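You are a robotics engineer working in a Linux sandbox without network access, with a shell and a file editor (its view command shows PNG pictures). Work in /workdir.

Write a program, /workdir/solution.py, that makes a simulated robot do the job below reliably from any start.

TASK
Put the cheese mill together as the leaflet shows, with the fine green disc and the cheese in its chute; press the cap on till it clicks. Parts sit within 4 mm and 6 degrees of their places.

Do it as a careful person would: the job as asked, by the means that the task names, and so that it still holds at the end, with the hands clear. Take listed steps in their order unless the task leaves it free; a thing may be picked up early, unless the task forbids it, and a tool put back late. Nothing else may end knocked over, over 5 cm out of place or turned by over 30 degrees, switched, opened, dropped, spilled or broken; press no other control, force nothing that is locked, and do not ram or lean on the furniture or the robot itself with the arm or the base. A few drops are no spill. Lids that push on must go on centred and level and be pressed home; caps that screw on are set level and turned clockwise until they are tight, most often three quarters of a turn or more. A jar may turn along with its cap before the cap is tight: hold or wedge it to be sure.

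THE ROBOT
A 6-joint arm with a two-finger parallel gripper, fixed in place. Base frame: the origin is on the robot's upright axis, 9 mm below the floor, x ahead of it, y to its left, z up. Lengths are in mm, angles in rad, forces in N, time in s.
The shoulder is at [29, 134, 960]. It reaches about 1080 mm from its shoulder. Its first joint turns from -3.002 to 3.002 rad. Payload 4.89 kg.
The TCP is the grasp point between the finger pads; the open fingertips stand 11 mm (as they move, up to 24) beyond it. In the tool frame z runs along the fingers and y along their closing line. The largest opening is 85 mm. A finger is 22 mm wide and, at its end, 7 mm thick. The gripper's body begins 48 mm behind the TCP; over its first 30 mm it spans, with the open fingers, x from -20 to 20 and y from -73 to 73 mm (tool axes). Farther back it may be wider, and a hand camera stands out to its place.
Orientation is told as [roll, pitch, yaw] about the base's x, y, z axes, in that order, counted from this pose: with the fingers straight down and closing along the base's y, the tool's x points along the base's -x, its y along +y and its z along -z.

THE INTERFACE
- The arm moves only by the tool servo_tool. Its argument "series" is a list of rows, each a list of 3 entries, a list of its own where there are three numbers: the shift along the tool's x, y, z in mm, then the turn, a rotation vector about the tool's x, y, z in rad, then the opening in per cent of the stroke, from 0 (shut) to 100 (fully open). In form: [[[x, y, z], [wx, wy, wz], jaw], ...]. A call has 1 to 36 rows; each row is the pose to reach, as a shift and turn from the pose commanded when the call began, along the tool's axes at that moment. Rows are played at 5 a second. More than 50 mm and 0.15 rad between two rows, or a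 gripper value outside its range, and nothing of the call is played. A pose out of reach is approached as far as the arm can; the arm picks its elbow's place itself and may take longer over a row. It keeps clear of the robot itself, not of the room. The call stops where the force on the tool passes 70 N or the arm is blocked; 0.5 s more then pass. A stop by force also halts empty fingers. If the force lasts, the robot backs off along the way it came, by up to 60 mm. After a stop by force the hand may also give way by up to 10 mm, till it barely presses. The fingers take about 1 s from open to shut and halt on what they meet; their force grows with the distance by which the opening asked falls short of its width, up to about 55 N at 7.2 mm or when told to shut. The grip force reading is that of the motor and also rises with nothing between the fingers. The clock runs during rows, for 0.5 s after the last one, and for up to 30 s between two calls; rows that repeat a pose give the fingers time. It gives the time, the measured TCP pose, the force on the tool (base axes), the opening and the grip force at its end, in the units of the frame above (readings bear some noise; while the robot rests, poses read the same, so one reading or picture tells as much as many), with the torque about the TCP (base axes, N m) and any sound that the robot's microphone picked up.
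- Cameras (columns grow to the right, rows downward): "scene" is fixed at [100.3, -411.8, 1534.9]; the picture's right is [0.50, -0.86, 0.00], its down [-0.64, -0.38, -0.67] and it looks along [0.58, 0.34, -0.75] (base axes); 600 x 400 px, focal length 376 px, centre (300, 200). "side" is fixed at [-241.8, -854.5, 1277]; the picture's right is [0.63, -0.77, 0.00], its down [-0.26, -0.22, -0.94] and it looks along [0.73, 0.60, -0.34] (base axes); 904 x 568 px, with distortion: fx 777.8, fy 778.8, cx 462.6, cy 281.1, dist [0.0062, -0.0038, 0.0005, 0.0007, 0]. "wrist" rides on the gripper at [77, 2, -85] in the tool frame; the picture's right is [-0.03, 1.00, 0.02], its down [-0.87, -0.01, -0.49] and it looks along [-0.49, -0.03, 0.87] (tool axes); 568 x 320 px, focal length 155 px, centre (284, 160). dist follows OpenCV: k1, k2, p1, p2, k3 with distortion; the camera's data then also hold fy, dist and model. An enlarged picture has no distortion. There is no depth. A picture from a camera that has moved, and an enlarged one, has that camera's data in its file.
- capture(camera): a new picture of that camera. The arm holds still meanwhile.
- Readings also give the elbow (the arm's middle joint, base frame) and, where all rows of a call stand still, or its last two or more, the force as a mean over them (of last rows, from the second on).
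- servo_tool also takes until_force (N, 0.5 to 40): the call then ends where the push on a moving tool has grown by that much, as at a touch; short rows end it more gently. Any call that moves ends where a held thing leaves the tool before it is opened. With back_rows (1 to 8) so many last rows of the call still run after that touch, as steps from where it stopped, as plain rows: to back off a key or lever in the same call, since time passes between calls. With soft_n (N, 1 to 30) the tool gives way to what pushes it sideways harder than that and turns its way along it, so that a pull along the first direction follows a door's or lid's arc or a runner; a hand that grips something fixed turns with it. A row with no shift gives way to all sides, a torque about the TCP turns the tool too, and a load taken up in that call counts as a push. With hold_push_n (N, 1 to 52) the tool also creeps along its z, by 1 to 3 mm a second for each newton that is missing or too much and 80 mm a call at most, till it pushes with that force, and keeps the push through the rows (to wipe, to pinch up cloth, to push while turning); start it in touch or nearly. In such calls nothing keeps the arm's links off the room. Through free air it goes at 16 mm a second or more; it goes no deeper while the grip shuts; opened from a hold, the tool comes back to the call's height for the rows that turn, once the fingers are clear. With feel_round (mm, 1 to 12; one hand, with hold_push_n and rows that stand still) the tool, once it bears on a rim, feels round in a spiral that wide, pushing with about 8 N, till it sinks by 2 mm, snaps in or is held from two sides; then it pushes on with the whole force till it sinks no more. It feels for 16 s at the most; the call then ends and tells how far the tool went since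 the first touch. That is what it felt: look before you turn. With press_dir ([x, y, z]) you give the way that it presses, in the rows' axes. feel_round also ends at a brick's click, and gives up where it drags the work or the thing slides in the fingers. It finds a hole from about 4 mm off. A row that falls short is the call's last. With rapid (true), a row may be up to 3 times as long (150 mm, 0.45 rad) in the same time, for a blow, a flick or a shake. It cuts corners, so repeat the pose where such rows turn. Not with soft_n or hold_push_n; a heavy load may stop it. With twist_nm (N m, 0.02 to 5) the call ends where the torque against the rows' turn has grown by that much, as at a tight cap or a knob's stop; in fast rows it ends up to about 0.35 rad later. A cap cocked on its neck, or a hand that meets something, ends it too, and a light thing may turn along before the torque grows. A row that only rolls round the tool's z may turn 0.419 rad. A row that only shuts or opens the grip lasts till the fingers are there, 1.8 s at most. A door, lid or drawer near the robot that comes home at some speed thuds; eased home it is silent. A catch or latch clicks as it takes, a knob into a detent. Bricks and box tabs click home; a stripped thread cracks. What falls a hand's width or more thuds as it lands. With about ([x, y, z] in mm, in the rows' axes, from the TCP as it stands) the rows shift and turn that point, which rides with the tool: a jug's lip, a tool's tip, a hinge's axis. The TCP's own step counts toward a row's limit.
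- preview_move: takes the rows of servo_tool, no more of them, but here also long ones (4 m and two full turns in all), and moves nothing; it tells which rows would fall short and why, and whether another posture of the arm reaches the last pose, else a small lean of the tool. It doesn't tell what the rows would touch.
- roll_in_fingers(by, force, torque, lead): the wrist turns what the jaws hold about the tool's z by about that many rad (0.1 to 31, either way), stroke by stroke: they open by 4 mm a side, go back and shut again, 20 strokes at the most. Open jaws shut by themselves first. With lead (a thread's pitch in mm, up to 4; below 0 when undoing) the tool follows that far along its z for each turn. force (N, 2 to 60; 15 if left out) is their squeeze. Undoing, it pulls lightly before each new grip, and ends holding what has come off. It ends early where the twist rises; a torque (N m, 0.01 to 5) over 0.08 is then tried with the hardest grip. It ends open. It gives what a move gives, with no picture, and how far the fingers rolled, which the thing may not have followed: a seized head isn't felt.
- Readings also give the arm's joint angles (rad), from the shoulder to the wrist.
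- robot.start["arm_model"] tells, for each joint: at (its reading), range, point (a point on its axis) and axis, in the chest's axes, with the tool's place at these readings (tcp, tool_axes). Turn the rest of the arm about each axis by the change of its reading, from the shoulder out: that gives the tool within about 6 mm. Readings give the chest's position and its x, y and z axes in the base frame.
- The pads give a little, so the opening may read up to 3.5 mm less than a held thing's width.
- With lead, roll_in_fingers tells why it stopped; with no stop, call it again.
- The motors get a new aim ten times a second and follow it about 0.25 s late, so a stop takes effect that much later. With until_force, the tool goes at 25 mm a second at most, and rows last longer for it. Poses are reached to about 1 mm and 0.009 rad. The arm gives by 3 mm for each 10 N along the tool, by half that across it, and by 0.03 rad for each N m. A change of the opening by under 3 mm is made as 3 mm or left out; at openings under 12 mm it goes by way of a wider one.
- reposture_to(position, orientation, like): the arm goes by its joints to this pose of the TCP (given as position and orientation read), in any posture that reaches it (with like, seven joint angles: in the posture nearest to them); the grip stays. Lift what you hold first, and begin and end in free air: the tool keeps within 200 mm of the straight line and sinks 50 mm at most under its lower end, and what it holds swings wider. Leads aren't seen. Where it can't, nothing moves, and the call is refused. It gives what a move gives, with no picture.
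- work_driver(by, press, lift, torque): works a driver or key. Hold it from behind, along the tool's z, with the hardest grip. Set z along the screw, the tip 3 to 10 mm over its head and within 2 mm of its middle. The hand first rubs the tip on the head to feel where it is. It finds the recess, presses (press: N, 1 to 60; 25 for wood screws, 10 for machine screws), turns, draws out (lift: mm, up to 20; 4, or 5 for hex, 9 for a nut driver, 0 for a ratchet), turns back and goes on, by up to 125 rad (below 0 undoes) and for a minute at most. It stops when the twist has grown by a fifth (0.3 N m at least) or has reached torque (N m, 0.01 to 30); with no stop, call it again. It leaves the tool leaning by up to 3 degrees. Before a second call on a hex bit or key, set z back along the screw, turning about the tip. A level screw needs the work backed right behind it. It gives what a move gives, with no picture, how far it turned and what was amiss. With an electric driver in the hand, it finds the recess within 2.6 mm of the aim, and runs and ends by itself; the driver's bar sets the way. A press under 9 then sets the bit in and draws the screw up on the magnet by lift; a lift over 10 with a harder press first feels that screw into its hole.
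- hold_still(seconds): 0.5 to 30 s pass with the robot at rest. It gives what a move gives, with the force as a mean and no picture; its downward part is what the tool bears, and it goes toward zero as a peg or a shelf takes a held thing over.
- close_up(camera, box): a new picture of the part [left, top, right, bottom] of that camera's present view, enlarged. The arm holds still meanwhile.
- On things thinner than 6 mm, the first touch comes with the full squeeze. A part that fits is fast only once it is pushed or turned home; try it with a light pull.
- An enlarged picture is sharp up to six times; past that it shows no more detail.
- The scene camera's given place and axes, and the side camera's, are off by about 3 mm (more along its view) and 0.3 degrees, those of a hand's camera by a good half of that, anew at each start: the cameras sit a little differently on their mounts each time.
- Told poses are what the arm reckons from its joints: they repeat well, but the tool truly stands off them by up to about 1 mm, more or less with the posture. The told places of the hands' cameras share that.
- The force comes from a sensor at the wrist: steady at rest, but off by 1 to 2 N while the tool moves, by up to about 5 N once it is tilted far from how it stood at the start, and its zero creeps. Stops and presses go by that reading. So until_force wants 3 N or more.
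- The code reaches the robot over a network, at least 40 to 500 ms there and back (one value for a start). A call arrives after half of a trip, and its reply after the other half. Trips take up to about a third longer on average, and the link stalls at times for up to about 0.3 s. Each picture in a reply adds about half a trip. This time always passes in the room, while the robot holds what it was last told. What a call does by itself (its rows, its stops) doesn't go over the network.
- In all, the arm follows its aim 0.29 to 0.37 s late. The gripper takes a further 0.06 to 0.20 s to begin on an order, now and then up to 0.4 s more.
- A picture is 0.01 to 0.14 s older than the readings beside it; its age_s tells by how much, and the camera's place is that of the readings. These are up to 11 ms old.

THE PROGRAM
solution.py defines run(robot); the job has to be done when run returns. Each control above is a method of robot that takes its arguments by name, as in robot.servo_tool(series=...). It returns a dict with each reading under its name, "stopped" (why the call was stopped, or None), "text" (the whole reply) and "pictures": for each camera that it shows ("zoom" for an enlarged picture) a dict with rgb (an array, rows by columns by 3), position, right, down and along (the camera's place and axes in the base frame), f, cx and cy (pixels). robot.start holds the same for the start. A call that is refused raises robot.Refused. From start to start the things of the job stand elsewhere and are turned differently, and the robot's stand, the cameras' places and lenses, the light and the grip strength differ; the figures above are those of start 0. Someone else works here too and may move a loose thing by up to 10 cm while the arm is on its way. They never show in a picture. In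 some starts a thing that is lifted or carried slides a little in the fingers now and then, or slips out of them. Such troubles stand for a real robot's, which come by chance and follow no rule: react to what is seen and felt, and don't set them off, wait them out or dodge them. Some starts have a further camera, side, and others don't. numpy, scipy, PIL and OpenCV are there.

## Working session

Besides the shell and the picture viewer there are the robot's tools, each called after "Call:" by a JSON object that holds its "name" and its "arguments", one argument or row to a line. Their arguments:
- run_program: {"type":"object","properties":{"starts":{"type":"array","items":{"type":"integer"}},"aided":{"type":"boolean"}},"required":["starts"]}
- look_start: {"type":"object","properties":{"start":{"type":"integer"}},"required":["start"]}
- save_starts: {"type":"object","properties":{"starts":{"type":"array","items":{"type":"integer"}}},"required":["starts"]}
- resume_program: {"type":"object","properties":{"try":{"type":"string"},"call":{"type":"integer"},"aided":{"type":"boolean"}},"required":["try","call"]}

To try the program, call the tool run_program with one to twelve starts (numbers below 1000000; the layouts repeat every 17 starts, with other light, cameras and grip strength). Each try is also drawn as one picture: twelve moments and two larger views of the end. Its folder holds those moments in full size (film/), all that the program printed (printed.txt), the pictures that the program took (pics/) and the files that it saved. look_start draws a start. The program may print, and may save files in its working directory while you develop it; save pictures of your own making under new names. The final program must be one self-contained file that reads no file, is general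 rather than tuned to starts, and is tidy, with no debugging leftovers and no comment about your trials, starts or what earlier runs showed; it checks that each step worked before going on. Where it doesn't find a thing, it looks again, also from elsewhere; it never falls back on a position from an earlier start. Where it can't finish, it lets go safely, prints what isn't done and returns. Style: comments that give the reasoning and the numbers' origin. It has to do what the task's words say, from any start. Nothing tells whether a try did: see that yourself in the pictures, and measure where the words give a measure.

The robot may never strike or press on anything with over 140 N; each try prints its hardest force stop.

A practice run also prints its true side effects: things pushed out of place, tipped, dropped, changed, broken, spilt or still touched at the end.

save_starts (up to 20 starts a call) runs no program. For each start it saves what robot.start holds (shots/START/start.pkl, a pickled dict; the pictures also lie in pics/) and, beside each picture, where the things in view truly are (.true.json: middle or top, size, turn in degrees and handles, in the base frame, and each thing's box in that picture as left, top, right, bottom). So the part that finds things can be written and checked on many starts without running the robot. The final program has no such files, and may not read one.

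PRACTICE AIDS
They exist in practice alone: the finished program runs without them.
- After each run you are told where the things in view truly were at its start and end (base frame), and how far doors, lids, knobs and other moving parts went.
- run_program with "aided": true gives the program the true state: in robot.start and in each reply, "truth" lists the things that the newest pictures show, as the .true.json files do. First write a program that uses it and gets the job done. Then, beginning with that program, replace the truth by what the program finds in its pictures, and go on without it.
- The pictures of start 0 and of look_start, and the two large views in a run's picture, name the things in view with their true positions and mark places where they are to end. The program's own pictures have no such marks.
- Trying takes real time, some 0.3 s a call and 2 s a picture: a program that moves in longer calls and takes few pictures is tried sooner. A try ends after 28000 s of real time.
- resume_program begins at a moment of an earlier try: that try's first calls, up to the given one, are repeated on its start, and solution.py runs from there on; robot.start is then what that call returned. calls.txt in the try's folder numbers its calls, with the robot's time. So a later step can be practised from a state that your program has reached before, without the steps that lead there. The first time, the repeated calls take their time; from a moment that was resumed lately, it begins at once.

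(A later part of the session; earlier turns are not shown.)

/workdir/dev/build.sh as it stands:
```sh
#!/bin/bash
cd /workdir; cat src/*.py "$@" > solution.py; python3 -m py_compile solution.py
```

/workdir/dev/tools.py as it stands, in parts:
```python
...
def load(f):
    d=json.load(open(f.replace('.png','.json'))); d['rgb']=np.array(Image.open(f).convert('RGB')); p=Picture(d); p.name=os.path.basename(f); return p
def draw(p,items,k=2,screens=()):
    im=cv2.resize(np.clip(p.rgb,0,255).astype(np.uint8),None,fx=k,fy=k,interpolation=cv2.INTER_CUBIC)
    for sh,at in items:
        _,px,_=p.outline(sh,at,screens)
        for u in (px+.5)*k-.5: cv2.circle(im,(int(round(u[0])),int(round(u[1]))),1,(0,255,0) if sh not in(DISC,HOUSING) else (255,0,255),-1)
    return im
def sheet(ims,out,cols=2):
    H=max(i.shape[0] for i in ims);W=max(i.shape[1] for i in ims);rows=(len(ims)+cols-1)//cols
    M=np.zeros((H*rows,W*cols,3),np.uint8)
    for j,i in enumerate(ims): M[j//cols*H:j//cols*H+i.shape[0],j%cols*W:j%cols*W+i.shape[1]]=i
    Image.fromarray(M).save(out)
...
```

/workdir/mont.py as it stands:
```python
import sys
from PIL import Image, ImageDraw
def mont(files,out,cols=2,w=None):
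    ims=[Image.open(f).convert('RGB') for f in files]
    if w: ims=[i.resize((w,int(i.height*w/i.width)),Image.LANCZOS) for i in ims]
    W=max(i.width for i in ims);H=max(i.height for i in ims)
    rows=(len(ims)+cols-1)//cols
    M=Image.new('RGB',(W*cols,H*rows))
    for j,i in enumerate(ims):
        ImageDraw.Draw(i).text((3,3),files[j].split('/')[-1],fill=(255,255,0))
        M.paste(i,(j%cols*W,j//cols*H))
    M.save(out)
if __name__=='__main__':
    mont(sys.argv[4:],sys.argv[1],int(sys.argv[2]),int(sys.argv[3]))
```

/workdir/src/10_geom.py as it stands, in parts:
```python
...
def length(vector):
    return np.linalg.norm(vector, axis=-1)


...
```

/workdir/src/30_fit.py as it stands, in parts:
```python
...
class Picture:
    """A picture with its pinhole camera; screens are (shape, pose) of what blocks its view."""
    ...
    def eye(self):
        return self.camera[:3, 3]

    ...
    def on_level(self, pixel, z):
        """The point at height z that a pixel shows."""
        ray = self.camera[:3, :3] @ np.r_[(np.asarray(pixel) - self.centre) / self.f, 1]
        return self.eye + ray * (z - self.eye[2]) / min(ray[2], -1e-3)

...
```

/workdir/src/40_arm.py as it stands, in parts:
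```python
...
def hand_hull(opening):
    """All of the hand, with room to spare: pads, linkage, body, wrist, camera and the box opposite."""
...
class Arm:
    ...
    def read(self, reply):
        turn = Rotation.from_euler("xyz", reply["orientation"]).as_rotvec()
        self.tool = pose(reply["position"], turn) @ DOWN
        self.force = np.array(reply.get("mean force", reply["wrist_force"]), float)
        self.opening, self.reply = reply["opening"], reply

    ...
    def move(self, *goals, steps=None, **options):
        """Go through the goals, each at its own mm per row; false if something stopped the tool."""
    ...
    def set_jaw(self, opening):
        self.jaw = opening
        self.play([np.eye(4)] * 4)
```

Call:
{"name": "run_program", "arguments": {
  "starts": [0,1,2,3],
  "aided": true
}}

```text
start 0: the program ran to its end; ended at 305 s after 156 calls; force stops 0; side effects: none; picture: runs/007_start0/film.png
truly, at the start (base frame, mm): cheese mill base middle [682.0, -121.0, 768.0], turned -119.0 degrees; mill leg middle [783.0, 249.0, 812.0], turned 174.0 degrees; mill leg middle [817.0, 215.0, 812.0], turned -95.0 degrees; mill leg middle [850.0, 181.0, 812.0], turned 127.0 degrees; catch cup middle [499.0, -175.0, 773.0], turned -124.0 degrees; mill housing middle [830.0, -3.0, 760.0], turned 68.0 degrees; mill spindle middle [884.0, 146.0, 809.0], turned 166.0 degrees; fine shredding disc middle [430.0, -290.0, 758.0], turned -105.0 degrees; mill lid middle [722.0, 132.0, 767.0], turned 138.0 degrees; cheese cube middle [642.0, -426.0, 760.0], turned 2.0 degrees; cheese pusher middle [886.0, -197.0, 767.0], turned -167.0 degrees; mill crank middle [943.0, 86.0, 814.0], turned -46.0 degrees; spindle cap middle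 [659.0, -476.0, 757.0], turned 63.0 degrees
truly, at the end (base frame, mm): cheese mill base middle [682.0, -121.0, 768.0], turned -119.0 degrees; mill leg middle [743.0, -155.0, 828.0], turned 150.0 degrees; mill leg middle [679.0, -51.0, 828.0], turned -108.0 degrees; mill leg middle [621.0, -154.0, 828.0], turned 104.0 degrees; catch cup middle [682.0, -121.0, 793.0], turned -104.0 degrees; mill housing middle [694.0, -126.0, 865.0], turned -119.0 degrees; mill spindle middle [684.0, -119.0, 873.0], turned 138.0 degrees; fine shredding disc middle [430.0, -290.0, 758.0], turned -105.0 degrees; mill lid middle [722.0, 132.0, 767.0], turned 138.0 degrees; cheese cube middle [642.0, -426.0, 760.0], turned 2.0 degrees; cheese pusher middle [886.0, -197.0, 767.0], turned -167.0 degrees; mill crank middle [943.0, 85.0, 813.0], turned -46.0 degrees; spindle cap middle [659.0, -476.0, 757.0], turned 63.0 degrees; coarse shredding disc middle [659.0, -285.0, 758.0], turned -132.0 degrees; cheese mill leaflet middle [962.0, -361.0, 890.0], turned -123.0 degrees

start 1: the program crashed; ended at 580 s after 257 calls; force stops 0; side effects: none; picture: runs/007_start1/film.png
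truly, at the start (base frame, mm): cheese mill base middle [624.0, -304.0, 762.0], turned -140.0 degrees; mill leg middle [819.0, -36.0, 807.0], turned 103.0 degrees; mill leg middle [852.0, -71.0, 807.0], turned 17.0 degrees; mill leg middle [885.0, -106.0, 807.0], turned 131.0 degrees; catch cup middle [387.0, -238.0, 767.0], turned -131.0 degrees; mill housing middle [685.0, -77.0, 754.0], turned -166.0 degrees; mill spindle middle [918.0, -141.0, 803.0], turned -131.0 degrees; fine shredding disc middle [301.0, -361.0, 752.0], turned 141.0 degrees; mill lid middle [803.0, -220.0, 761.0], turned -124.0 degrees; cheese cube middle [362.0, -471.0, 754.0], turned 80.0 degrees; cheese pusher middle [451.0, -358.0, 761.0], turned 125.0 degrees; mill crank middle [976.0, -204.0, 808.0], turned -47.0 degrees; spindle cap middle [436.0, -594.0, 752.0], turned -48.0 degrees; coarse shredding disc middle [530.0, -483.0, 752.0], turned -176.0 degrees; cheese mill leaflet middle [832.0, -461.0, 874.0], turned -143.0 degrees
truly, at the end (base frame, mm): cheese mill base middle [624.0, -304.0, 762.0], turned -140.0 degrees; mill leg middle [669.0, -358.0, 823.0], turned 71.0 degrees; mill leg middle [646.0, -238.0, 823.0], turned -3.0 degrees; mill leg middle [555.0, -314.0, 823.0], turned 84.0 degrees; catch cup middle [625.0, -304.0, 787.0], turned -126.0 degrees; mill housing middle [633.0, -313.0, 859.0], turned -140.0 degrees; mill spindle middle [624.0, -303.0, 898.0], turned -155.0 degrees; fine shredding disc middle [624.0, -303.0, 874.0], turned 81.0 degrees; mill lid middle [631.0, -314.0, 888.0], turned -140.0 degrees; cheese cube middle [603.0, -278.0, 875.0], turned 130.0 degrees; cheese pusher middle [601.0, -279.0, 904.0], turned 130.0 degrees; mill crank middle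 [976.0, -204.0, 808.0], turned -47.0 degrees; spindle cap middle [436.0, -594.0, 752.0], turned -48.0 degrees; cheese mill leaflet middle [832.0, -461.0, 874.0], turned -143.0 degrees; coarse shredding disc middle [530.0, -483.0, 752.0], turned -176.0 degrees
Traceback (most recent call last):
  File "solution.py", line 854, in run
    try: job.do(p); break
         ~~~~~~^^^
  File "solution.py", line 771, in do
    cs=[min((self.cost(at@t@g,hull,pts[length(pts-at[:3,3])<260]),i) for i,t in enumerate(part.turns)) for at in (part.at,self.seat(part))]
        ~~~^^^^^^^^^^^^^^^^^^^^^^^^^^^^^^^^^^^^^^^^^^^^^^^^^^^^^^^^^^^^^^^^^^^^^^^^^^^^^^^^^^^^^^^^^^^
  File "solution.py", line 771, in <genexpr>
    cs=[min((self.cost(at@t@g,hull,pts[length(pts-at[:3,3])<260]),i) for i,t in enumerate(part.turns)) for at in (part.at,self.seat(part))]
             ~~~~~~~~~^^^^^^^^^^^^^^^^^^^^^^^^^^^^^^^^^^^^^^^^^^^
  File "solution.py", line 760, in cost
    for s,m in zip(hull.solids,hull.into): c+=max(0,12-s.distance(apply(m,loc)).min())**2/20
                                                       ~~~~~~~~~~~~~~~~~~~~~~~~~~~~^^
ValueError: zero-size array to reduction operation minimum which has no identity

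start 2: the program crashed; ended at 600 s after 276 calls; force stops 0; side effects: none; picture: runs/007_start2/film.png
truly, at the start (base frame, mm): cheese mill base middle [602.0, -359.0, 751.0], turned -127.0 degrees; mill leg middle [820.0, -84.0, 796.0], turned -2.0 degrees; mill leg middle [853.0, -119.0, 796.0], turned 81.0 degrees; mill leg middle [885.0, -155.0, 796.0], turned -167.0 degrees; catch cup middle [431.0, -356.0, 757.0], turned -163.0 degrees; mill housing middle [847.0, -328.0, 743.0], turned -135.0 degrees; mill spindle middle [918.0, -190.0, 792.0], turned -76.0 degrees; fine shredding disc middle [312.0, -400.0, 741.0], turned 32.0 degrees; mill lid middle [706.0, -187.0, 750.0], turned -151.0 degrees; cheese cube middle [409.0, -526.0, 743.0], turned 52.0 degrees; cheese pusher middle [635.0, -508.0, 750.0], turned -148.0 degrees; mill crank middle [975.0, -253.0, 797.0], turned -48.0 degrees; spindle cap middle [703.0, -547.0, 741.0], turned -158.0 degrees; idler roller middle [178.0, -570.0, 765.0], turned 120.0 degrees; drive roller middle [140.0, -520.0, 765.0], turned 120.0 degrees; scraper strip middle [199.0, -619.0, 756.0], turned -150.0 degrees
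truly, at the end (base frame, mm): cheese mill base middle [602.0, -359.0, 751.0], turned -127.0 degrees; mill leg middle [658.0, -402.0, 812.0], turned -37.0 degrees; mill leg middle [608.0, -290.0, 812.0], turned 54.0 degrees; mill leg middle [537.0, -384.0, 812.0], turned 143.0 degrees; catch cup middle [601.0, -360.0, 777.0], turned 171.0 degrees; mill housing middle [612.0, -367.0, 848.0], turned -127.0 degrees; mill spindle middle [602.0, -360.0, 887.0], turned -124.0 degrees; fine shredding disc middle [602.0, -360.0, 863.0], turned 148.0 degrees; mill lid middle [612.0, -367.0, 877.0], turned -127.0 degrees; cheese cube middle [576.0, -338.0, 865.0], turned 53.0 degrees; cheese pusher middle [576.0, -338.0, 894.0], turned 143.0 degrees; mill crank middle [975.0, -253.0, 797.0], turned -48.0 degrees; spindle cap middle [703.0, -547.0, 741.0], turned -158.0 degrees; coarse shredding disc middle [525.0, -520.0, 741.0], turned -118.0 degrees
Traceback (most recent call last):
  File "solution.py", line 854, in run
    try: job.do(p); break
         ~~~~~~^^^
  File "solution.py", line 771, in do
    cs=[min((self.cost(at@t@g,hull,pts[length(pts-at[:3,3])<260]),i) for i,t in enumerate(part.turns)) for at in (part.at,self.seat(part))]
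        ~~~^^^^^^^^^^^^^^^^^^^^^^^^^^^^^^^^^^^^^^^^^^^^^^^^^^^^^^^^^^^^^^^^^^^^^^^^^^^^^^^^^^^^^^^^^^^
  File "solution.py", line 771, in <genexpr>
    cs=[min((self.cost(at@t@g,hull,pts[length(pts-at[:3,3])<260]),i) for i,t in enumerate(part.turns)) for at in (part.at,self.seat(part))]
             ~~~~~~~~~^^^^^^^^^^^^^^^^^^^^^^^^^^^^^^^^^^^^^^^^^^^
  File "solution.py", line 760, in cost
    for s,m in zip(hull.solids,hull.into): c+=max(0,12-s.distance(apply(m,loc)).min())**2/20
                                                       ~~~~~~~~~~~~~~~~~~~~~~~~~~~~^^
ValueError: zero-size array to reduction operation minimum which has no identity

start 3: the program ran to its end; ended at 680 s after 315 calls; force stops 0; side effects: none; picture: runs/007_start3/film.png
truly, at the start (base frame, mm): cheese mill base middle [662.0, -141.0, 768.0], turned -135.0 degrees; mill leg middle [770.0, 162.0, 812.0], turned -129.0 degrees; mill leg middle [811.0, 137.0, 812.0], turned 101.0 degrees; mill leg middle [852.0, 113.0, 812.0], turned 55.0 degrees; catch cup middle [531.0, -215.0, 773.0], turned -110.0 degrees; mill housing middle [652.0, 86.0, 760.0], turned -14.0 degrees; mill spindle middle [893.0, 88.0, 809.0], turned -68.0 degrees; fine shredding disc middle [446.0, -317.0, 758.0], turned 154.0 degrees; mill lid middle [875.0, -25.0, 767.0], turned -15.0 degrees; cheese cube middle [626.0, -260.0, 760.0], turned -149.0 degrees; cheese pusher middle [761.0, -453.0, 767.0], turned -28.0 degrees; mill crank middle [966.0, 44.0, 814.0], turned -31.0 degrees; spindle cap middle [861.0, -147.0, 757.0], turned 106.0 degrees; parts block middle [856.0, 111.0, 775.0], turned -31.0 degrees
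truly, at the end (base frame, mm): cheese mill base middle [662.0, -141.0, 768.0], turned -135.0 degrees; mill leg middle [711.0, -191.0, 828.0], turned -165.0 degrees; mill leg middle [678.0, -73.0, 828.0], turned 74.0 degrees; mill leg middle [594.0, -157.0, 828.0], turned 16.0 degrees; catch cup middle [662.0, -141.0, 793.0], turned -60.0 degrees; mill housing middle [671.0, -150.0, 865.0], turned -136.0 degrees; mill spindle middle [663.0, -141.0, 904.0], turned -106.0 degrees; fine shredding disc middle [663.0, -141.0, 879.0], turned -94.0 degrees; mill lid middle [670.0, -149.0, 894.0], turned -135.0 degrees; cheese cube middle [638.0, -118.0, 883.0], turned 135.0 degrees; cheese pusher middle [639.0, -117.0, 911.0], turned -45.0 degrees; mill crank middle [642.0, -159.0, 931.0], turned -139.0 degrees; spindle cap middle [663.0, -141.0, 957.0], turned 105.0 degrees; coarse shredding disc middle [654.0, -344.0, 758.0], turned -172.0 degrees
```

```bash
cd /workdir && sed -i 's/"joints allow[^"]*"//' runs/007_start*/log.txt; grep -v -e '^hand1' -e '^open' -e '^lift' -e '^over' runs/007_start3/log.txt | sed 's/  */ /g' | cut -c1-330; echo; grep -e STOP -e ABORT -e MOVED -e "^\[{" runs/007_start[012]/log.txt | cut -c1-400
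```

```text
cal [ 0.49 0.08 -0.55] [ 0. -0.1 -0.2] [-0.75 1.19 -2.81] [ 0.2 0. -0.2] 0.9372396625865732
===== leg t 32.4 [(np.float64(1.8342222699496393), 9), (np.float64(0.40054874925368295), 7)] lean [ 0. -0.2 0. ]
pre [-0.78 -0.46 -0.06] [ 0. -0. -0.] 0.62 0.85
grip 14.0 56.5 [ 0.23 -0.51 0.42] [0.2 0.23 0.28] [ 0. 0.1 -0.1]
hand2 loose [-1.08 -0. 1.11] [-0. 0.6 0. ] 0.84 218 [0.31 0.05 0.33 0.22 0.24 1.1 ] open 14.0
hand2 tight [-0.35 -0.02 0.33] [-0. 0.2 0. ] 0.83
mill [-0.01 -0.04 -0.03] [0. 0. 0.] 0.95 532
sink [-0.52 -0.16 17.31] [-0.2 0. 0. ] [ 0.5 -0.1 0.8] [0.04, 0.07, 0.02] 14.0 | stopped in row 9: the force on the tool changed by as much as was asked; the commanded pose now lies on the row's line, as far along as the tool got | [, "stopped in row 9: the force on the tool changed by as much as was asked; the commanded pose no
feel [ 1.86 0.03 -0.55] [-0.3 -0.6 0. ] [-0.55 -0.15 4.96] [0.01, 0.06, 0.01] 14.0 | stopped in row 2: it sank and bears again, or is held from two sides; the commanded pose is now the measured one | [, 'the tool went since the first touch: [1.3, -0.5, -17.9]', 'stopped in row 2: it sank and bears again, or is held from two side
sink [ 1.86 -0.02 -0.54] [-0.3 -0.7 0. ] [-0.55 0.25 4.64] [0.09, 0.08, 0.03] 14.0 | None | []
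ease [ 1.86 -0.02 -0.54] [-0.3 -0.7 0. ] [-0.62 0.27 4.63] [0.05, 0.08, 0.02] 14.0 | None | []
end [-0.09 0.1 -0.25] [-0. 0.1 0. ] 0.88 468
===== leg t 87.4 [(np.float64(1.3506096794151297), 18), (np.float64(0.4015026891124768), 8)] lean [ 0. -0.2 0. ]
pre [-0.73 0.22 -0.19] [ 0.1 -0. -0. ] 0.66 0.82
grip 14.0 56.3 [ 0.19 -0.2 0.19] [-0.15 -0.77 0.73] [-0.1 0.1 -0.2]
hand2 loose [-0.69 0.08 0.71] [ 0.1 0.5 -0. ] 0.88 216 [0.29 0.04 0.3 0.22 0.24 1.1 ] open 14.0
hand2 tight [-0.24 0.07 0.24] [ 0.1 0.2 -0.1] 0.88
mill [-0.21 0.14 0.02] [-0. -0. 0.] 0.91 587
sink [-0.15 -0.26 17.32] [-0.2 -0. -0. ] [ 0.5 -0.1 0.8] [0.03, 0.06, 0.04] 14.0 | stopped in row 9: the force on the tool changed by as much as was asked; the commanded pose now lies on the row's line, as far along as the tool got | [, "stopped in row 9: the force on the tool changed by as much as was asked; the commanded pose 
feel [ 1.56 0.51 -0.47] [ 0.6 -0.2 -0.1] [-0.05 0.34 5.12] [0.04, 0.03, 0.04] 14.0 | stopped in row 2: it sank and bears again, or is held from two sides; the commanded pose is now the measured one | [, 'the tool went since the first touch: [1.0, -0.7, -17.8]', 'stopped in row 2: it sank and bears again, or is held from two side
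sink [ 1.71 0.61 -0.46] [ 0.6 -0.3 -0.1] [-0.21 0.07 4.9 ] [0.07, 0.12, 0.03] 14.0 | None | []
ease [ 1.71 0.61 -0.46] [ 0.6 -0.3 -0.1] [-0.11 0.07 4.89] [0.11, 0.08, 0.04] 14.0 | None | []
end [ 0.23 -0.06 -0.94] [-0. 0.1 -0. ] 0.86 469
===== leg t 149.1 [(np.float64(1.3919740256887296), 9), (np.float64(0.40000269466788685), 19)] lean [ 0. 0.2 -0. ]
pre [ 0.34 0.45 -0.15] [-0. 0. -0.] 0.61 0.81
grip 14.0 61.9 [ 0.39 -0.01 0.13] [-0.07 -0.12 -0.26] [0.1 0.1 0.2]
hand2 loose [-0.63 0.04 0.74] [ 0.1 0.4 -0. ] 0.87 217 [0.31 0.04 0.32 0.22 0.24 1.1 ] open 14.0
hand2 tight [-0.13 0.03 0.15] [ 0.1 0.2 -0.1] 0.87
mill [-0.27 -0.47 -0.13] [ 0. -0. 0.1] 0.91 468
sink [-0.59 -0.07 -0.13] [ 0.2 0.1 -0.2] [0.5 0. 0.5] [0.01, 0.05, 0.02] 14.0 | stopped in row 20: the force on the tool changed by as much as was asked; the commanded pose now lies on the row's line, as far along as the tool got | [, "stopped in row 20: the force on the tool changed by as much as was asked; the commanded pose n
end [0.57 0.07 0.04] [-0. 0. -0.] 0.85 461
===== cup t 199.2 [(np.float64(0.2333712395259961), 16), (np.float64(0.3106823706809868), 21)] lean [-0.15 -0. 0. ]
pre [-5.74 -2.83 -0.08] [-0. -0. -0.] 0.02 0.17
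MOVED? [ 531. -215. 748.45] [{'name': 'catch cup', 'centre': [476.0, -225.0, 773.0], 'size': [94.0, 92.0, 48.0], 'yaw': -110.0, 'tilt': 0, 'foot_top_z': [749.0, 797.0]}]
===== cup t 204.4 [(np.float64(0.231110147600901), 16), (np.float64(0.3106823706809868), 21)] lean [-0.15 -0. 0. ]
pre [ 0.33 -0.28 0.64] [-0.1 0.1 -0. ] 0.74 0.83
grip 5.2 93.3 [ 0.28 -0.03 -0.02] [0.52 0.5 0.06] [ 0. 0. -0.4]
hand2 loose [ 0.16 -0.05 -0.38] [ 0.1 -0.1 -0. ] 0.90 148 [0.84 0.08 0.22 0.12 0.21 1.09] open 5.2
hand2 tight [ 0.08 -0.05 -0.23] [ 0.1 -0. -0.1] 0.90
mill [0.2 0.39 0.25] [-0. -0. 0.1] 0.85 462
sink [-0.26 0.25 1.4 ] [-0.1 0.2 -0.2] [-0.2 0. 0.3] [-0.06, -0.04, 0.04] 5.2 | stopped in row 10: the force on the tool changed by as much as was asked; the commanded pose now lies on the row's line, as far along as the tool got | [, "stopped in row 10: the force on the tool changed by as much as was asked; the commanded pose n
end [-0.23 0.23 1.13] [ 0.3 0.1 -0. ] 0.83 478
===== housing t 250.7 [(np.float64(0.2230069314134782), 0), (np.float64(0.2417044209482477), 0)] lean [ 0. -0. 0.]
pre [-0.07 -0.44 0.15] [0.1 0. 0.7] 0.72 0.88
grip 4.8 92.6 [-0.04 0.34 0.36] [0.63 0.41 0.07] [ 0.3 -0.1 -0.2]
hand2 loose [-0.09 0.05 0.19] [0.1 0.1 0. ] 0.87 425 [0.08 0.07 0.22 0.11 0.16 0.06] open 4.8
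hand2 tight [-0.07 0.06 0.1 ] [0.1 0.1 0. ] 0.87
mill [ 0.17 0.17 -0.06] [ 0. -0. -0.1] 0.89 589
sink [-0.33 -0. -1.22] [-0. 0. -0.3] [-0.21 0.07 4.57] [-0.02, -0.02, 0.03] 4.8 | stopped in row 28: the force on the tool changed by as much as was asked; the commanded pose now lies on the row's line, as far along as the tool got | [, "stopped in row 28: the force on the tool changed by as much as was asked; the commanded pose
ease [-0.61 0.14 -0.52] [-0. 0. -0.3] [-0.11 0.08 -0.12] [-0.02, -0.03, 0.03] 4.8 | None | []
end [-0.43 -0.1 -0.93] [-0.1 -0.1 -0.4] 0.91 1469
===== spindle t 305.4 [(np.float64(1.6847893524870288), 5), (np.float64(0.401789731448838), 7)] lean [ 0. -0.2 0. ]
pre [-0.28 -0.03 0.31] [-0.1 0.1 -0. ] 0.73 0.87
grip 10.0 67.8 [ 0.44 -0.22 0.24] [0.18 0.02 0.13] [0.1 0.1 0.2]
hand2 loose [ 0.68 0.06 -0.58] [ 0.1 -0.5 -0. ] 0.85 190 [0.5 0.06 0.5 0.22 0.37 1.1 ] open 10.0
hand2 tight [ 0.12 0.03 -0.1 ] [ 0.1 -0.1 -0.1] 0.86
mill [-0.13 -0.07 -0.03] [-0. -0. 0.1] 0.88 1231
sink [-0.32 -0.05 -0.75] [-0.2 0. -0.2] [0.12 0.07 4.7 ] [0.04, 0.03, 0.03] 10.0 | stopped in row 22: the force on the tool changed by as much as was asked; the commanded pose now lies on the row's line, as far along as the tool got | [, "stopped in row 22: the force on the tool changed by as much as was asked; the commanded pos
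ease [-0.34 0.17 -0.05] [-0.2 0. -0.2] [ 0.2 0.01 -0.25] [0.0, 0.01, 0.03] 10.0 | None | []
end [ 0.02 0.18 -1.44] [-0.1 0.1 0. ] 0.85 516
===== disc t 353.3 [(np.float64(0.00010015069156803043), 22), (np.float64(80.00256405166793), 1)] lean [ 0. -0. 0.]
pre [ 0.23 -0.29 0.32] [ 0. -0.2 -0. ] 0.84 0.94
grip 19.2 55.5 [-0.02 0. 0.66] [ 0.3 -0.03 0.04] [0.4 0. 0.2]
hand2 loose [0.02 0.04 0.17] [ 0. -0.2 -0. ] 0.88 227 [0.05 0.08 0.09 0.16 0.15 1.14] open 19.2
hand2 tight [0.02 0.03 0.15] [ 0. -0.1 0. ] 0.88
mill [ 0.1 -0.09 -0.1 ] [-0. -0. -0.2] 0.84 682
sink [-0.19 -0.35 9.79] [-0.1 -0.1 -0.1] [-0.15 -0.03 0.26] [0.0, -0.03, 0.03] 19.2 | None | []
end [ 0.37 -0.19 -0.46] [-0.3 -0.1 0. ] 0.94 647
===== lid t 418.5 [(np.float64(1.133875986946632), 0), (np.float64(0.7288338521344463), 0)] lean [ 0.2 -0. 0. ]
pre [-0.6 -0.02 0.32] [0.1 0.1 0. ] 0.75 0.84
grip 32.0 71.4 [0.1 0.01 0.14] [ 0.45 0.38 -0.44] [-0.1 -0. -0.1]
hand2 loose [-0.02 -0.08 0.05] [-0. -0. -0.1] 0.86 396 [0.05 0.05 0.08 0.06 0.05 0.04] open 32.0
hand2 tight [-0.02 -0.08 0.04] [-0. -0. -0.1] 0.86
mill [0.01 0.19 0.03] [-0. -0. 0.1] 0.87 1074
sink [ 0.29 0.18 -0.83] [ 0.1 0. -0.3] [ 0.16 -0.1 2.68] [-0.01, 0.0, 0.04] 32.0 | None | []
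end [ 0.72 -0.25 -0.98] [ 0.1 0.1 -0.3] 0.88 1206
===== cheese t 481.1 [(np.float64(10.695694759691074), 2), (np.float64(17.678433851364076), 1)] lean [ 0. -0. 0.]
pre [0.01 0.45 0.46] [ 0. -0.3 0.5] 0.76 0.87
grip 21.6 12.3 [-0.08 0.09 0.59] [-0.12 -0.39 -0.22] [-0.1 0.3 0. ]
hand2 loose [-0.04 0.02 0.02] [0. 0. 0.1] 0.81 82 [0.14 0.15 0.19 0.57 0.18 0.46] open 21.6
hand2 tight [-0.03 0.02 0.01] [0. 0. 0.1] 0.81
mill [-0.08 0.16 0.43] [-0. 0. -0.1] 0.86 952
sink [ 0.2 0.27 30.15] [ 0.2 -0. -0.1] [-0.07 0.05 0.5 ] [-0.02, 0.01, 0.05] 21.6 | None | []
end [-0.47 0.2 -1.91] [ 0.2 -0.9 2.4] 0.79 81
===== pusher t 521.0 [(np.float64(0.018195734180261762), 2), (np.float64(1.2453477793387666), 3)] lean [ 0. -0. 0.]
pre [-0.5 0.22 -0.5 ] [-0.1 0.1 -0.3] 0.67 0.72
grip 30.0 57.9 [0.18 0.25 1.86] [-0.47 0.36 -0.27] [-0.3 -0.2 -0.1]
hand2 loose [-0.14 0.09 0.21] [ 0.3 -0. 0.1] 0.69 137 [0.12 0.08 0.16 0.19 0.15 0.3 ] open 30.0
hand2 tight [-0.07 0.09 0.11] [ 0.2 -0. 0.1] 0.69
mill [-0.15 -0.02 0.28] [-0. 0. 0.1] 0.84 927
sink [-0.17 -0.57 -2.83] [ 0.1 -0. 0. ] [-0.05 0.13 0.52] [-0.01, -0.02, 0.03] 30.0 | None | []
end [ 0.58 0.18 -2.77] [ 1.8 1.8 -0.4] 0.70 335
===== crank t 573.3 [(np.float64(3.1201390459909017), 0), (np.float64(26.929977979591257), 0)] lean [ 0. -0. 0.]
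pre [-0.33 0.82 0.06] [0.5 0.2 0.1] 0.74 0.86
grip 20.0 71.1 [-0.08 0.21 0.68] [0.27 0.15 0.06] [-0. 0. 0.2]
hand2 loose [-0.15 -0.13 0.11] [-0.2 -0.1 -0. ] 0.88 183 [0.35 0.07 0.44 0.14 0.31 0.15] open 20.0
hand2 tight [-0.08 -0.13 0.02] [-0.2 -0.1 -0. ] 0.88
mill [ 0.33 0.61 -0.14] [-0. -0. -0.1] 0.80 315
sink [ 0.06 0.01 -1.3 ] [0.1 0.1 0.3] [-0.13 0.33 4.35] [-0.01, 0.03, 0.02] 20.0 | None | []
ease [ 0.06 0.01 -1.2 ] [0.1 0.1 0.3] [-0.03 0.28 2.79] [-0.01, 0.04, 0.02] 20.0 | None | []
end [-0.52 -0.86 -1.18] [-0.1 1.2 -3.7] 0.81 593
===== cap t 626.7 [(np.float64(0.0031533574615005533), 16), (np.float64(14.18209058394702), 8)] lean [ 0. -0. 0.]
pre [ 0.15 -0.3 0.16] [ 0. -0.2 0. ] 0.72 0.83
grip 21.6 55.5 [-0.3 -0.05 0.61] [-0.17 -0.25 0.08] [-0.1 -0.2 0.4]
hand2 loose [-0.24 0.01 0.38] [ 0. -0.1 0. ] 0.84 83 [0.12 0.05 0.17 0.3 0.22 1.14] open 21.6
hand2 tight [-0.17 0. 0.27] [ 0. -0.1 0. ] 0.84
mill [-0.61 -1.76 -0.32] [ 0. -0. 0.3] 0.70 918
sink [ 0.8 -0.94 -0.35] [-0.2 -0.1 -0.1] [0.77 0. 5.71] [-0.03, -0.03, 0.02] 21.6 | stopped in row 19: the force on the tool changed by as much as was asked; the commanded pose now lies on the row's line, as far along as the tool got | [, "stopped in row 19: the force on the tool changed by as much as was asked; the commanded po
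press [ 2.66 -1.12 -1.94] [-0.3 -0.9 -0. ] [-1.31 1.24 40.12] [0.06, 0.04, 0.02] 21.6 | None | [, 'heard: snap']
ease [ 2.21 -0.98 -1.84] [-0.2 -0.7 -0.1] [ 0.44 0.27 18.3 ] [-0.04, -0.11, 0.02] 21.6 | None | []
end [ 1.01 -1.35 -1.28] [-0.1 -0.4 -0. ] 0.90 248

runs/007_start0/log.txt:MOVED? [841.13  -7.5  748.56] [{'name': 'mill housing', 'centre': [879.0, -86.0, 760.0], 'size': [139.0, 136.0, 22.0], 'yaw': 66.0, 'tilt': 0, 'foot_top_z': [749.0, 771.0]}]
runs/007_start0/log.txt:TRAVEL STOP 298.9 [ 680.1 -120.9  966.2] from [881.8  146.4  993.31] to [ 680.23 -119.77  967.78] [ 0.5  -0.43  1.06] stopped in row 17: the held thing left the tool; the commanded pose is now the measured one []
runs/007_start0/log.txt:ABORT spindle
runs/007_start0/log.txt:[{'name': 'mill spindle', 'centre': [684.0, -119.0, 873.0], 'size': [22.0, 22.0, 108.0], 'yaw': 138.0, 'tilt': 99, 'foot_top_z': [851.0, 894.0]}]
```

```bash
cd /workdir && for s in 0 1 2; do echo "--- $s"; grep -e ==== -e 'hand2 loose' -e ^feel -e ^end runs/007_start$s/log.txt | sed 's/  */ /g' | cut -c1-62 | sed 's/\[(np.*//' | tr '\n' ' ' | sed 's/=====/\n/g; s/hand2 loose/H/g'; done; ls runs/007_start0/film runs/002_start0/pics | head -40; tail -5 runs/007_start0/calls.txt | cut -c1-200
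```

```text
--- 0

 leg t 29.4  H [-1.01 -0.09 1.14] [-0.1 0.5 0. ] 0.91 220 [0.33 0 feel [ 1.27 -0.28 -0.51] [-0.1 -0.1 -0.1] [-0.27 -0.34 5.83] [ end [-0.09 0.41 -0.57] [ 0.1 0. -0. ] 0.90 466 
 leg t 88.7  H [-0.97 -0.03 1.09] [-0. 0.5 0. ] 0.87 219 [0.33 0. end [ 0.35 -0.42 -1.05] [-0. -0. -0.] 0.87 460 
 leg t 137.3  H [-0.54 0.03 0.7 ] [ 0.1 0.3 -0. ] 0.87 220 [0.33 0 end [ 0.34 -0.41 -0.67] [-0. 0. -0.] 0.88 462 
 cup t 183.0  H [ 0.12 -0.11 -0.36] [ 0.1 -0. -0. ] 0.88 146 [0.84 end [ 0.24 -0.19 1.26] [-0. 0.1 0. ] 0.86 483 
 housing t 218.7  
 housing t 223.1  H [-0.17 0.04 -0.06] [ 0.1 0.1 -0.1] 0.88 429 [0.08  end [-0.22 0.81 -1.57] [0.1 0. 0.1] 0.91 1459 
 spindle t 273.1  --- 1

 leg t 34.3  H [-0.69 0.08 0.69] [ 0. 0.3 -0. ] 0.90 221 [0.29 0. feel [-2.66 -0.66 -0.6 ] [-0.5 0.6 -0.1] [-0.11 -0.03 5.31] [0 end [-0.24 -0.47 -0.75] [-0.1 -0.1 -0. ] 0.91 465 
 leg t 92.1  H [-0.39 0.01 0.35] [-0.1 0.3 0. ] 0.87 219 [0.28 0. end [ 0.24 -0.07 -0.58] [-0. -0.1 -0. ] 0.88 464 
 leg t 144.0  H [-0.34 0.04 0.41] [ 0.1 0.3 -0. ] 0.89 219 [0.29 0 end [-0.22 -0.34 -0.4 ] [ 0. -0. 0.] 0.87 463 
 cup t 202.9  H [ 0.15 -0.05 -0.39] [ 0.1 -0. -0. ] 0.88 148 [0.84 end [-0.12 0.03 0.84] [ 0.1 0.3 -0. ] 0.83 482 
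 housing t 245.6  H [ 0.08 -0.06 -0.21] [ 0.1 -0. 0. ] 0.87 431 [0.08  end [ 0.2 -0.08 -1.07] [0.1 0.1 0.2] 0.90 1461 
 spindle t 290.1  H [ 0.47 0.01 -0.36] [ 0.1 -0.4 -0. ] 0.79 187 [0.52 end [-0.52 0.3 -1.81] [-0. -0.1 -0. ] 0.89 483 
 disc t 343.8  H [-0.09 0.03 0.03] [-0.2 0. -0. ] 0.89 229 [0.05 0. end [ 0.18 0.53 -1.19] [0.1 0. 0. ] 0.94 648 
 lid t 393.9  H [ 0.06 -0.02 -0.09] [0. 0. 0.] 0.85 400 [0.05 0.04 feel [ 3.19 -0.15 -0.3 ] [ 0.2 -0.1 -0.8] [ 0.15 -0.35 7.22] [ end [ 0.45 -0.2 -0.75] [-0. 0.1 -0.1] 0.87 1236 
 cheese t 467.7  H [-2.11 0.21 0.91] [-1.3 3.1 -0.7] 0.72 109 [0.14 0 end [ 0.14 -0.12 -1.24] [-0.2 -0.3 -0.1] 0.91 72 
 pusher t 518.6  H [ 0.02 -0.05 0.16] [ 0.2 -0.2 0.1] 0.74 137 [0.12  feel [ 0.64 -1.62 -5.39] [ 0.3 -0.4 -0.1] [-0.25 -0.17 5.87] [ end [-2. -1.03 -3.17] [-0.9 0.2 -0.4] 0.70 330 --- 2

 leg t 34.7  H [-0.96 -0.01 0.82] [ 0.1 0.5 -0. ] 0.91 213 [0.33  end [-0.07 0.16 -1.2 ] [ 0. -0.1 0. ] 0.89 465 
 leg t 88.7  H [-0.83 -0. 0.9 ] [ 0.2 0.5 -0.1] 0.83 217 [0.34 0. feel [ 2.21 0.87 -0.33] [ 0.3 -1.2 0.2] [0.12 0.42 4.02] [-0.0 end [ 0.71 -0.08 -0.89] [-0.1 0. -0. ] 0.86 467 
 leg t 148.2  H [-0.68 -0.06 0.6 ] [-0.1 0.4 0. ] 0.91 215 [0.33 0 feel [-2.14 0.41 -0.68] [0.6 0.8 0. ] [-0.22 0.37 4.1 ] [-0.01 end [-0.64 0.36 -1.32] [ 0. -0. 0.] 0.86 466 
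 cup t 204.1  H [ 0.07 0.04 -0.13] [ 0. -0.1 0. ] 0.90 156 [0.85 0 end [ 0.78 -0.74 0.44] [ 0.1 -0.3 -0. ] 0.82 482 
 housing t 248.8  H [ 0.11 -0.04 -0.06] [0.1 0.2 0.1] 0.87 445 [0.09 0 end [ 0.32 -0.27 -1.24] [-0. -0.1 -0. ] 0.90 1469 
 spindle t 296.3  H [-0.26 -0.07 0.29] [-0.1 0.1 0. ] 0.86 191 [0.56 0 end [-0.7 0.43 -1.7 ] [ 0. -0.1 -0. ] 0.91 482 
 disc t 351.1  H [-0.02 -0.14 0.12] [-0.2 -0.2 -0. ] 0.89 232 [0.05 end [-0.46 0.44 -1.15] [ 0.1 -0.1 0. ] 0.94 648 
 lid t 408.5  H [-0.04 -0.02 0.05] [-0. 0. 0.1] 0.86 409 [0.06 0.0 feel [ 3.25 0.49 10.21] [ 0.5 -0.4 -0.7] [-0.08 0.14 6.86] [-0 feel [ 4.73 -0.51 -1.18] [0.2 0.2 0.2] [0.86 0.34 6.69] [0.01, end [-0.03 -0.47 -1.45] [-0. 0. 0.1] 0.86 1228 
 cheese t 501.3  H [ 0.17 0.03 -0.19] [-0.2 -0. -0.1] 0.86 81 [0.15 0 end [-1.48 0.27 1.01] [-0. -0.6 -0.7] 0.68 73 
 pusher t 547.1  H [-0.37 0.03 0.4 ] [0.3 0.1 0.2] 0.77 152 [0.13 0.0 feel [ 1.96 1.19 -5.31] [-0.2 -0.6 -0.2] [-0.07 -0.09 4.92] [0 end [ 0.03 0.64 -4.63] [-0.6 -0.2 -0.1] 0.67 332 runs/002_start0/pics:
000_scene.json
000_scene.png
000_side.json
000_side.png
000_wrist.json
000_wrist.png
001_zoom.json
001_zoom.png
002_zoom.json
002_zoom.png
003_zoom.json
003_zoom.png
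004_zoom.json
004_zoom.png
005_zoom.json
005_zoom.png
006_zoom.json
006_zoom.png
007_zoom.json
007_zoom.png
008_zoom.json
008_zoom.png
009_zoom.json
009_zoom.png
010_zoom.json
010_zoom.png
011_zoom.json
011_zoom.png
012_zoom.json
012_zoom.png
013_zoom.json
013_zoom.png

runs/007_start0/film:
00_0s.png
01_16s.png
02_37s.png
03_57s.png
04_78s.png
152 294.8 s close_up
153 298.9 s servo_tool
154 302.5 s hold_still
155 304.5 s servo_tool
156 304.5 s capture
```

View /workdir/runs/007_start3/film.png

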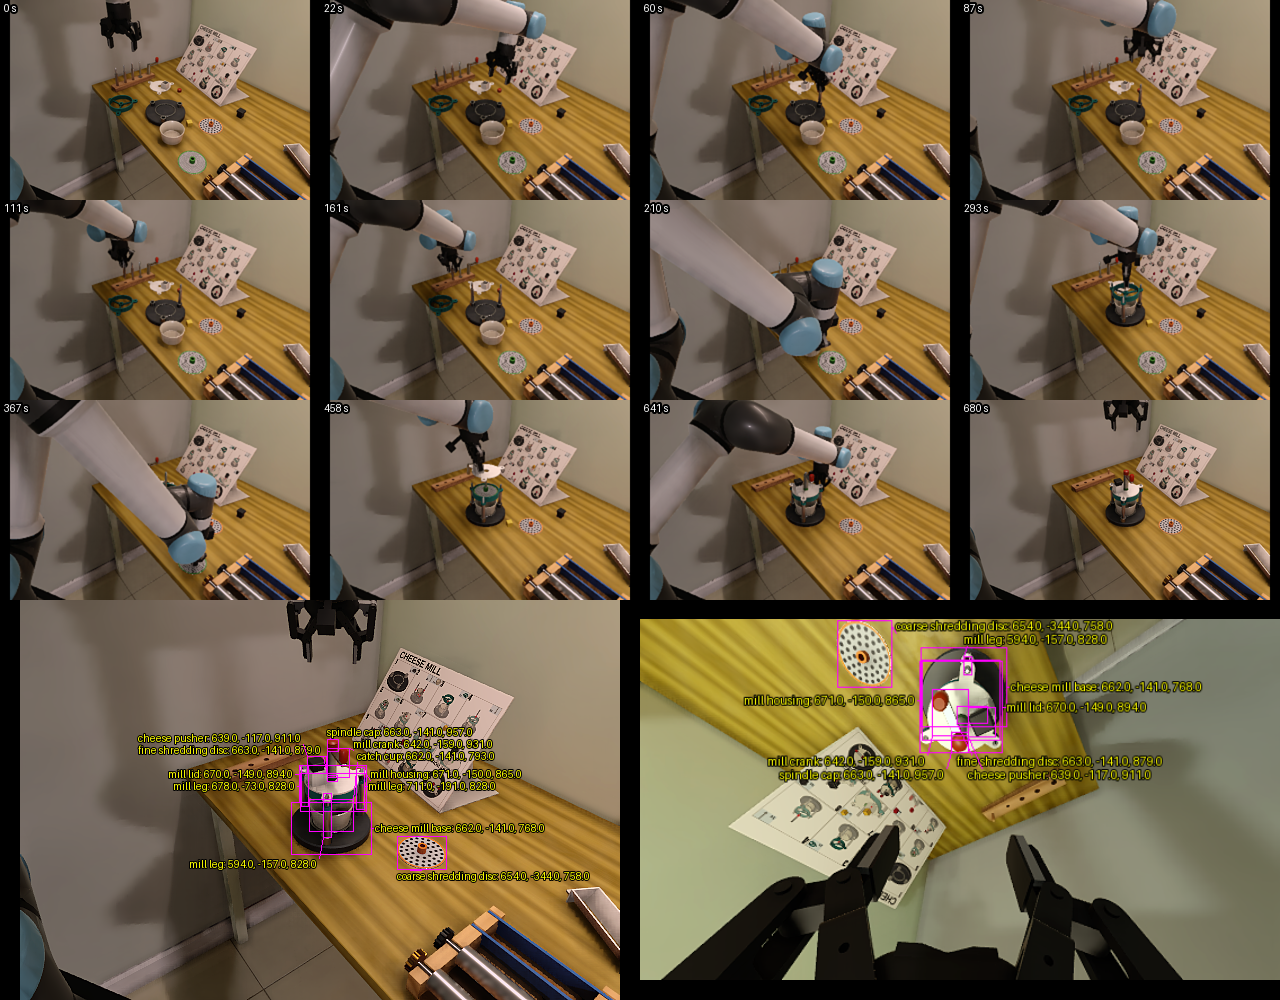

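```bash
cd /workdir
for s in 1 2; do grep -A9 -e '==== lid' -e '==== pusher' runs/007_start$s/log.txt | grep -e ^mill -e ^over -e ^sink | sed 's/  */ /g' | cut -c1-120; done; grep -h ^feel runs/007_start2/log.txt | cut -d'|' -f2 | cut -c1-110| sort | uniq -c
cat > dev/exp2.py <<'E'
import pickle
def run(robot):
    arm=Arm(robot); sc=Picture(robot.start['pictures']['scene']); rec=[]
    c=sc.on_level(sc.centre,1150); d=c-sc.eye; d/=length(d)
    right=sc.camera[:3,0]; down=np.cross(d,right)
    for o,R in ((30,np.c_[right,-d,down]),(30,np.c_[-d,-right,down]),(70,np.c_[-d,-right,down]),(14,np.c_[d,right,down])):
        t=np.eye(4); t[:3,:3]=R; t[:3,3]=c+down*90; arm.jaw=o; arm.move(t); arm.set_jaw(o)
        z=robot.close_up(camera='scene',box=[120,80,480,320])['pictures']['zoom']; rec.append((z,arm.tool,arm.opening))
    pickle.dump(rec,open('rec.pkl','wb'))
E
dev/build.sh dev/exp2.py
```

```text
mill [0.12 0.21 0.05] [-0. -0. 0.1] 0.86 1060
over [-0.17 -0.68 85.4 ] [-0. -0.1 -0.1] [ 0.22 -0.63 -0.35] [0.15, -0.01, 0.02] 31.9 | None | []
mill [0.19 0.04 0.18] [-0. 0. -0.] 0.82 911
over [-0.14 0.2 21.79] [ 0.3 0. -0.1] [-0.19 -0.5 0.1 ] [0.06, -0.04, 0.0] 30.0 | None | []
mill [ 0.18 -0.27 0.39] [-0. 0. -0.1] 0.85 1136
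over [-0.26 0.16 85.18] [-0.2 -0.2 -0.1] [ 0.56 -0.25 -0.89] [0.02, 0.05, 0.03] 32.1 | None | []
mill [-0.28 0.05 0.15] [-0. 0. -0.1] 0.81 961
over [-0.5 -0.4 21.08] [-0.3 -0.2 -0.3] [ 0.29 -0.08 -0.61] [-0.01, 0.05, 0.02] 30.0 | None | []
      2  None 
      3  stopped in row 2: it sank and bears again, or is held from two sides; the commanded pose is now the measured 
```

Call:
{"name": "run_program", "arguments": {
  "starts": [1],
  "aided": true
}}

```text
start 1: the program ran to its end; ended at 40 s after 16 calls; force stops 0; side effects: none; picture: runs/008_start1/film.png
truly, at the start (base frame, mm): cheese mill base middle [624.0, -304.0, 762.0], turned -140.0 degrees; mill leg middle [819.0, -36.0, 807.0], turned 103.0 degrees; mill leg middle [852.0, -71.0, 807.0], turned 17.0 degrees; mill leg middle [885.0, -106.0, 807.0], turned 131.0 degrees; catch cup middle [387.0, -238.0, 767.0], turned -131.0 degrees; mill housing middle [685.0, -77.0, 754.0], turned -166.0 degrees; mill spindle middle [918.0, -141.0, 803.0], turned -131.0 degrees; fine shredding disc middle [301.0, -361.0, 752.0], turned 141.0 degrees; mill lid middle [803.0, -220.0, 761.0], turned -124.0 degrees; cheese cube middle [362.0, -471.0, 754.0], turned 80.0 degrees; cheese pusher middle [451.0, -358.0, 761.0], turned 125.0 degrees; mill crank middle [976.0, -204.0, 808.0], turned -47.0 degrees; spindle cap middle [436.0, -594.0, 752.0], turned -48.0 degrees; coarse shredding disc middle [530.0, -483.0, 752.0], turned -176.0 degrees; cheese mill leaflet middle [832.0, -461.0, 874.0], turned -143.0 degrees
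truly, at the end (base frame, mm): cheese mill base middle [624.0, -304.0, 762.0], turned -140.0 degrees; mill leg middle [819.0, -36.0, 807.0], turned 103.0 degrees; mill leg middle [852.0, -71.0, 807.0], turned 17.0 degrees; mill leg middle [885.0, -106.0, 807.0], turned 131.0 degrees; catch cup middle [387.0, -238.0, 767.0], turned -131.0 degrees; mill housing middle [685.0, -77.0, 754.0], turned -166.0 degrees; mill spindle middle [918.0, -141.0, 803.0], turned -131.0 degrees; fine shredding disc middle [301.0, -361.0, 752.0], turned 141.0 degrees; mill lid middle [803.0, -220.0, 761.0], turned -124.0 degrees; cheese cube middle [362.0, -471.0, 754.0], turned 80.0 degrees; cheese pusher middle [451.0, -358.0, 761.0], turned 125.0 degrees; mill crank middle [976.0, -204.0, 808.0], turned -47.0 degrees; spindle cap middle [436.0, -594.0, 752.0], turned -48.0 degrees; coarse shredding disc middle [530.0, -483.0, 752.0], turned -176.0 degrees; scraper strip middle [228.0, -610.0, 766.0], turned -138.0 degrees; scraper strip middle [200.0, -578.0, 766.0], turned -138.0 degrees
```

```bash
cd /workdir && cat > dev/t7.py <<'E'
exec(open('/workdir/dev/tools.py').read())
ims=[]
for z,t,o in pickle.load(open('runs/008_start1/rec.pkl','rb')):
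    p=Picture(z); p.rgb=255*(p.rgb/255)**.6; ims.append(draw(p,[(hand_hull(o),t)],2)[30:720,300:900])
sheet(ims,'pics/a.png',4); Image.open('pics/a.png').resize((1800,518)).save('pics/a.png')
E
python3 dev/t7.py
```

```text
(no output)
```

View /workdir/pics/a.png

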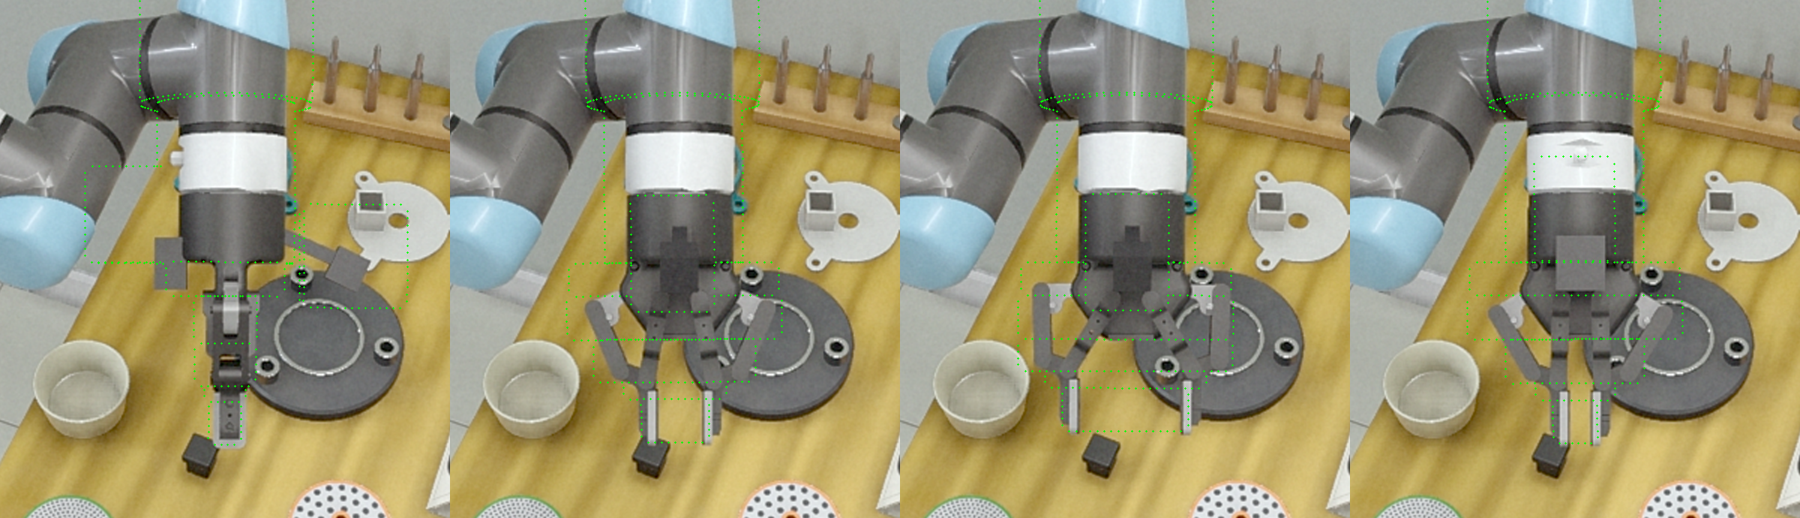

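```bash
cd /workdir && for s in 1 2; do grep -A14 -e '==== lid' -e '==== pusher' runs/007_start$s/log.txt | grep -e ^sink -e ^feel -e ^ease| sed 's/  */ /g' | cut -c1-110; done; python3 mont.py pics/a.png 3 520 runs/007_start[12]/v*{lid,pusher}_stuck.png runs/007_start1/v*cheese_{hand2,end}.png runs/007_start2/v*{cheese_end,disc_mill}.png
```

```text
sink [ 0.32 0.05 10.27] [ 0.3 -0.1 -0.1] [ 0.3 -0.2 -0.5] [0.06, 0.06, 0.01] 31.9 | stopped in row 34: the for
feel [ 3.19 -0.15 -0.3 ] [ 0.2 -0.1 -0.8] [ 0.15 -0.35 7.22] [-0.03, -0.02, 0.07] 31.9 | None | [, 'the tool w
sink [ 2.39 -0.02 -0.4 ] [0.2 0. 0.1] [ 1.66 0.09 11.95] [0.02, 0.02, 0.0] 31.9 | None | []
ease [ 2.93 -0.15 -0.33] [0.1 0. 0.2] [1.68 0.41 6.48] [-0.02, -0.1, 0.02] 31.9 | None | []
sink [-0.41 0.04 14.89] [ 0.3 0. -0.1] [ 0.2 -0.3 0.6] [0.05, 0.01, 0.01] 30.0 | stopped in row 11: the force 
feel [ 0.64 -1.62 -5.39] [ 0.3 -0.4 -0.1] [-0.25 -0.17 5.87] [0.1, 0.02, 0.01] 30.0 | stopped in row 2: it san
ease [ 0.83 -1.39 -4.59] [ 0.3 -0.4 -0.1] [ 0.25 -0.27 1.83] [0.08, 0.0, 0.01] 30.0 | None | []
sink [-0.14 0.64 10.25] [-0. -0.2 0.1] [ 0.5 -0.5 0.8] [0.03, 0.01, 0.04] 32.1 | stopped in row 34: the force 
feel [ 3.25 0.49 10.21] [ 0.5 -0.4 -0.7] [-0.08 0.14 6.86] [-0.17, -0.12, 0.06] 32.1 | None | [, 'the tool wen
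sink [2.43 0.46 9.1 ] [ 0.5 -0.2 0.1] [ 0.3 0.3 -1.7] [-0.07, 0.0, 0.0] 32.1 | stopped in row 4: the force on 
feel [ 4.73 -0.51 -1.18] [0.2 0.2 0.2] [0.86 0.34 6.69] [0.01, 0.09, 0.0] 32.1 | None | [, 'the tool went sinc
sink [ 4.89 -0.44 -1.18] [0.2 0.1 0.1] [ 2.64 1.16 10.34] [0.03, 0.16, 0.0] 32.1 | None | []
sink [-0.72 -0.35 14.88] [-0.2 -0.2 -0.3] [ 0.3 -0.4 0.6] [0.08, 0.02, 0.03] 30.0 | stopped in row 11: the for
feel [ 1.96 1.19 -5.31] [-0.2 -0.6 -0.2] [-0.07 -0.09 4.92] [0.02, 0.06, 0.01] 30.0 | stopped in row 2: it san
ease [ 2.08 1.03 -4.61] [-0.2 -0.6 -0.2] [ 0.37 -0.05 0.77] [0.0, 0.0, 0.01] 30.0 | None | []
```

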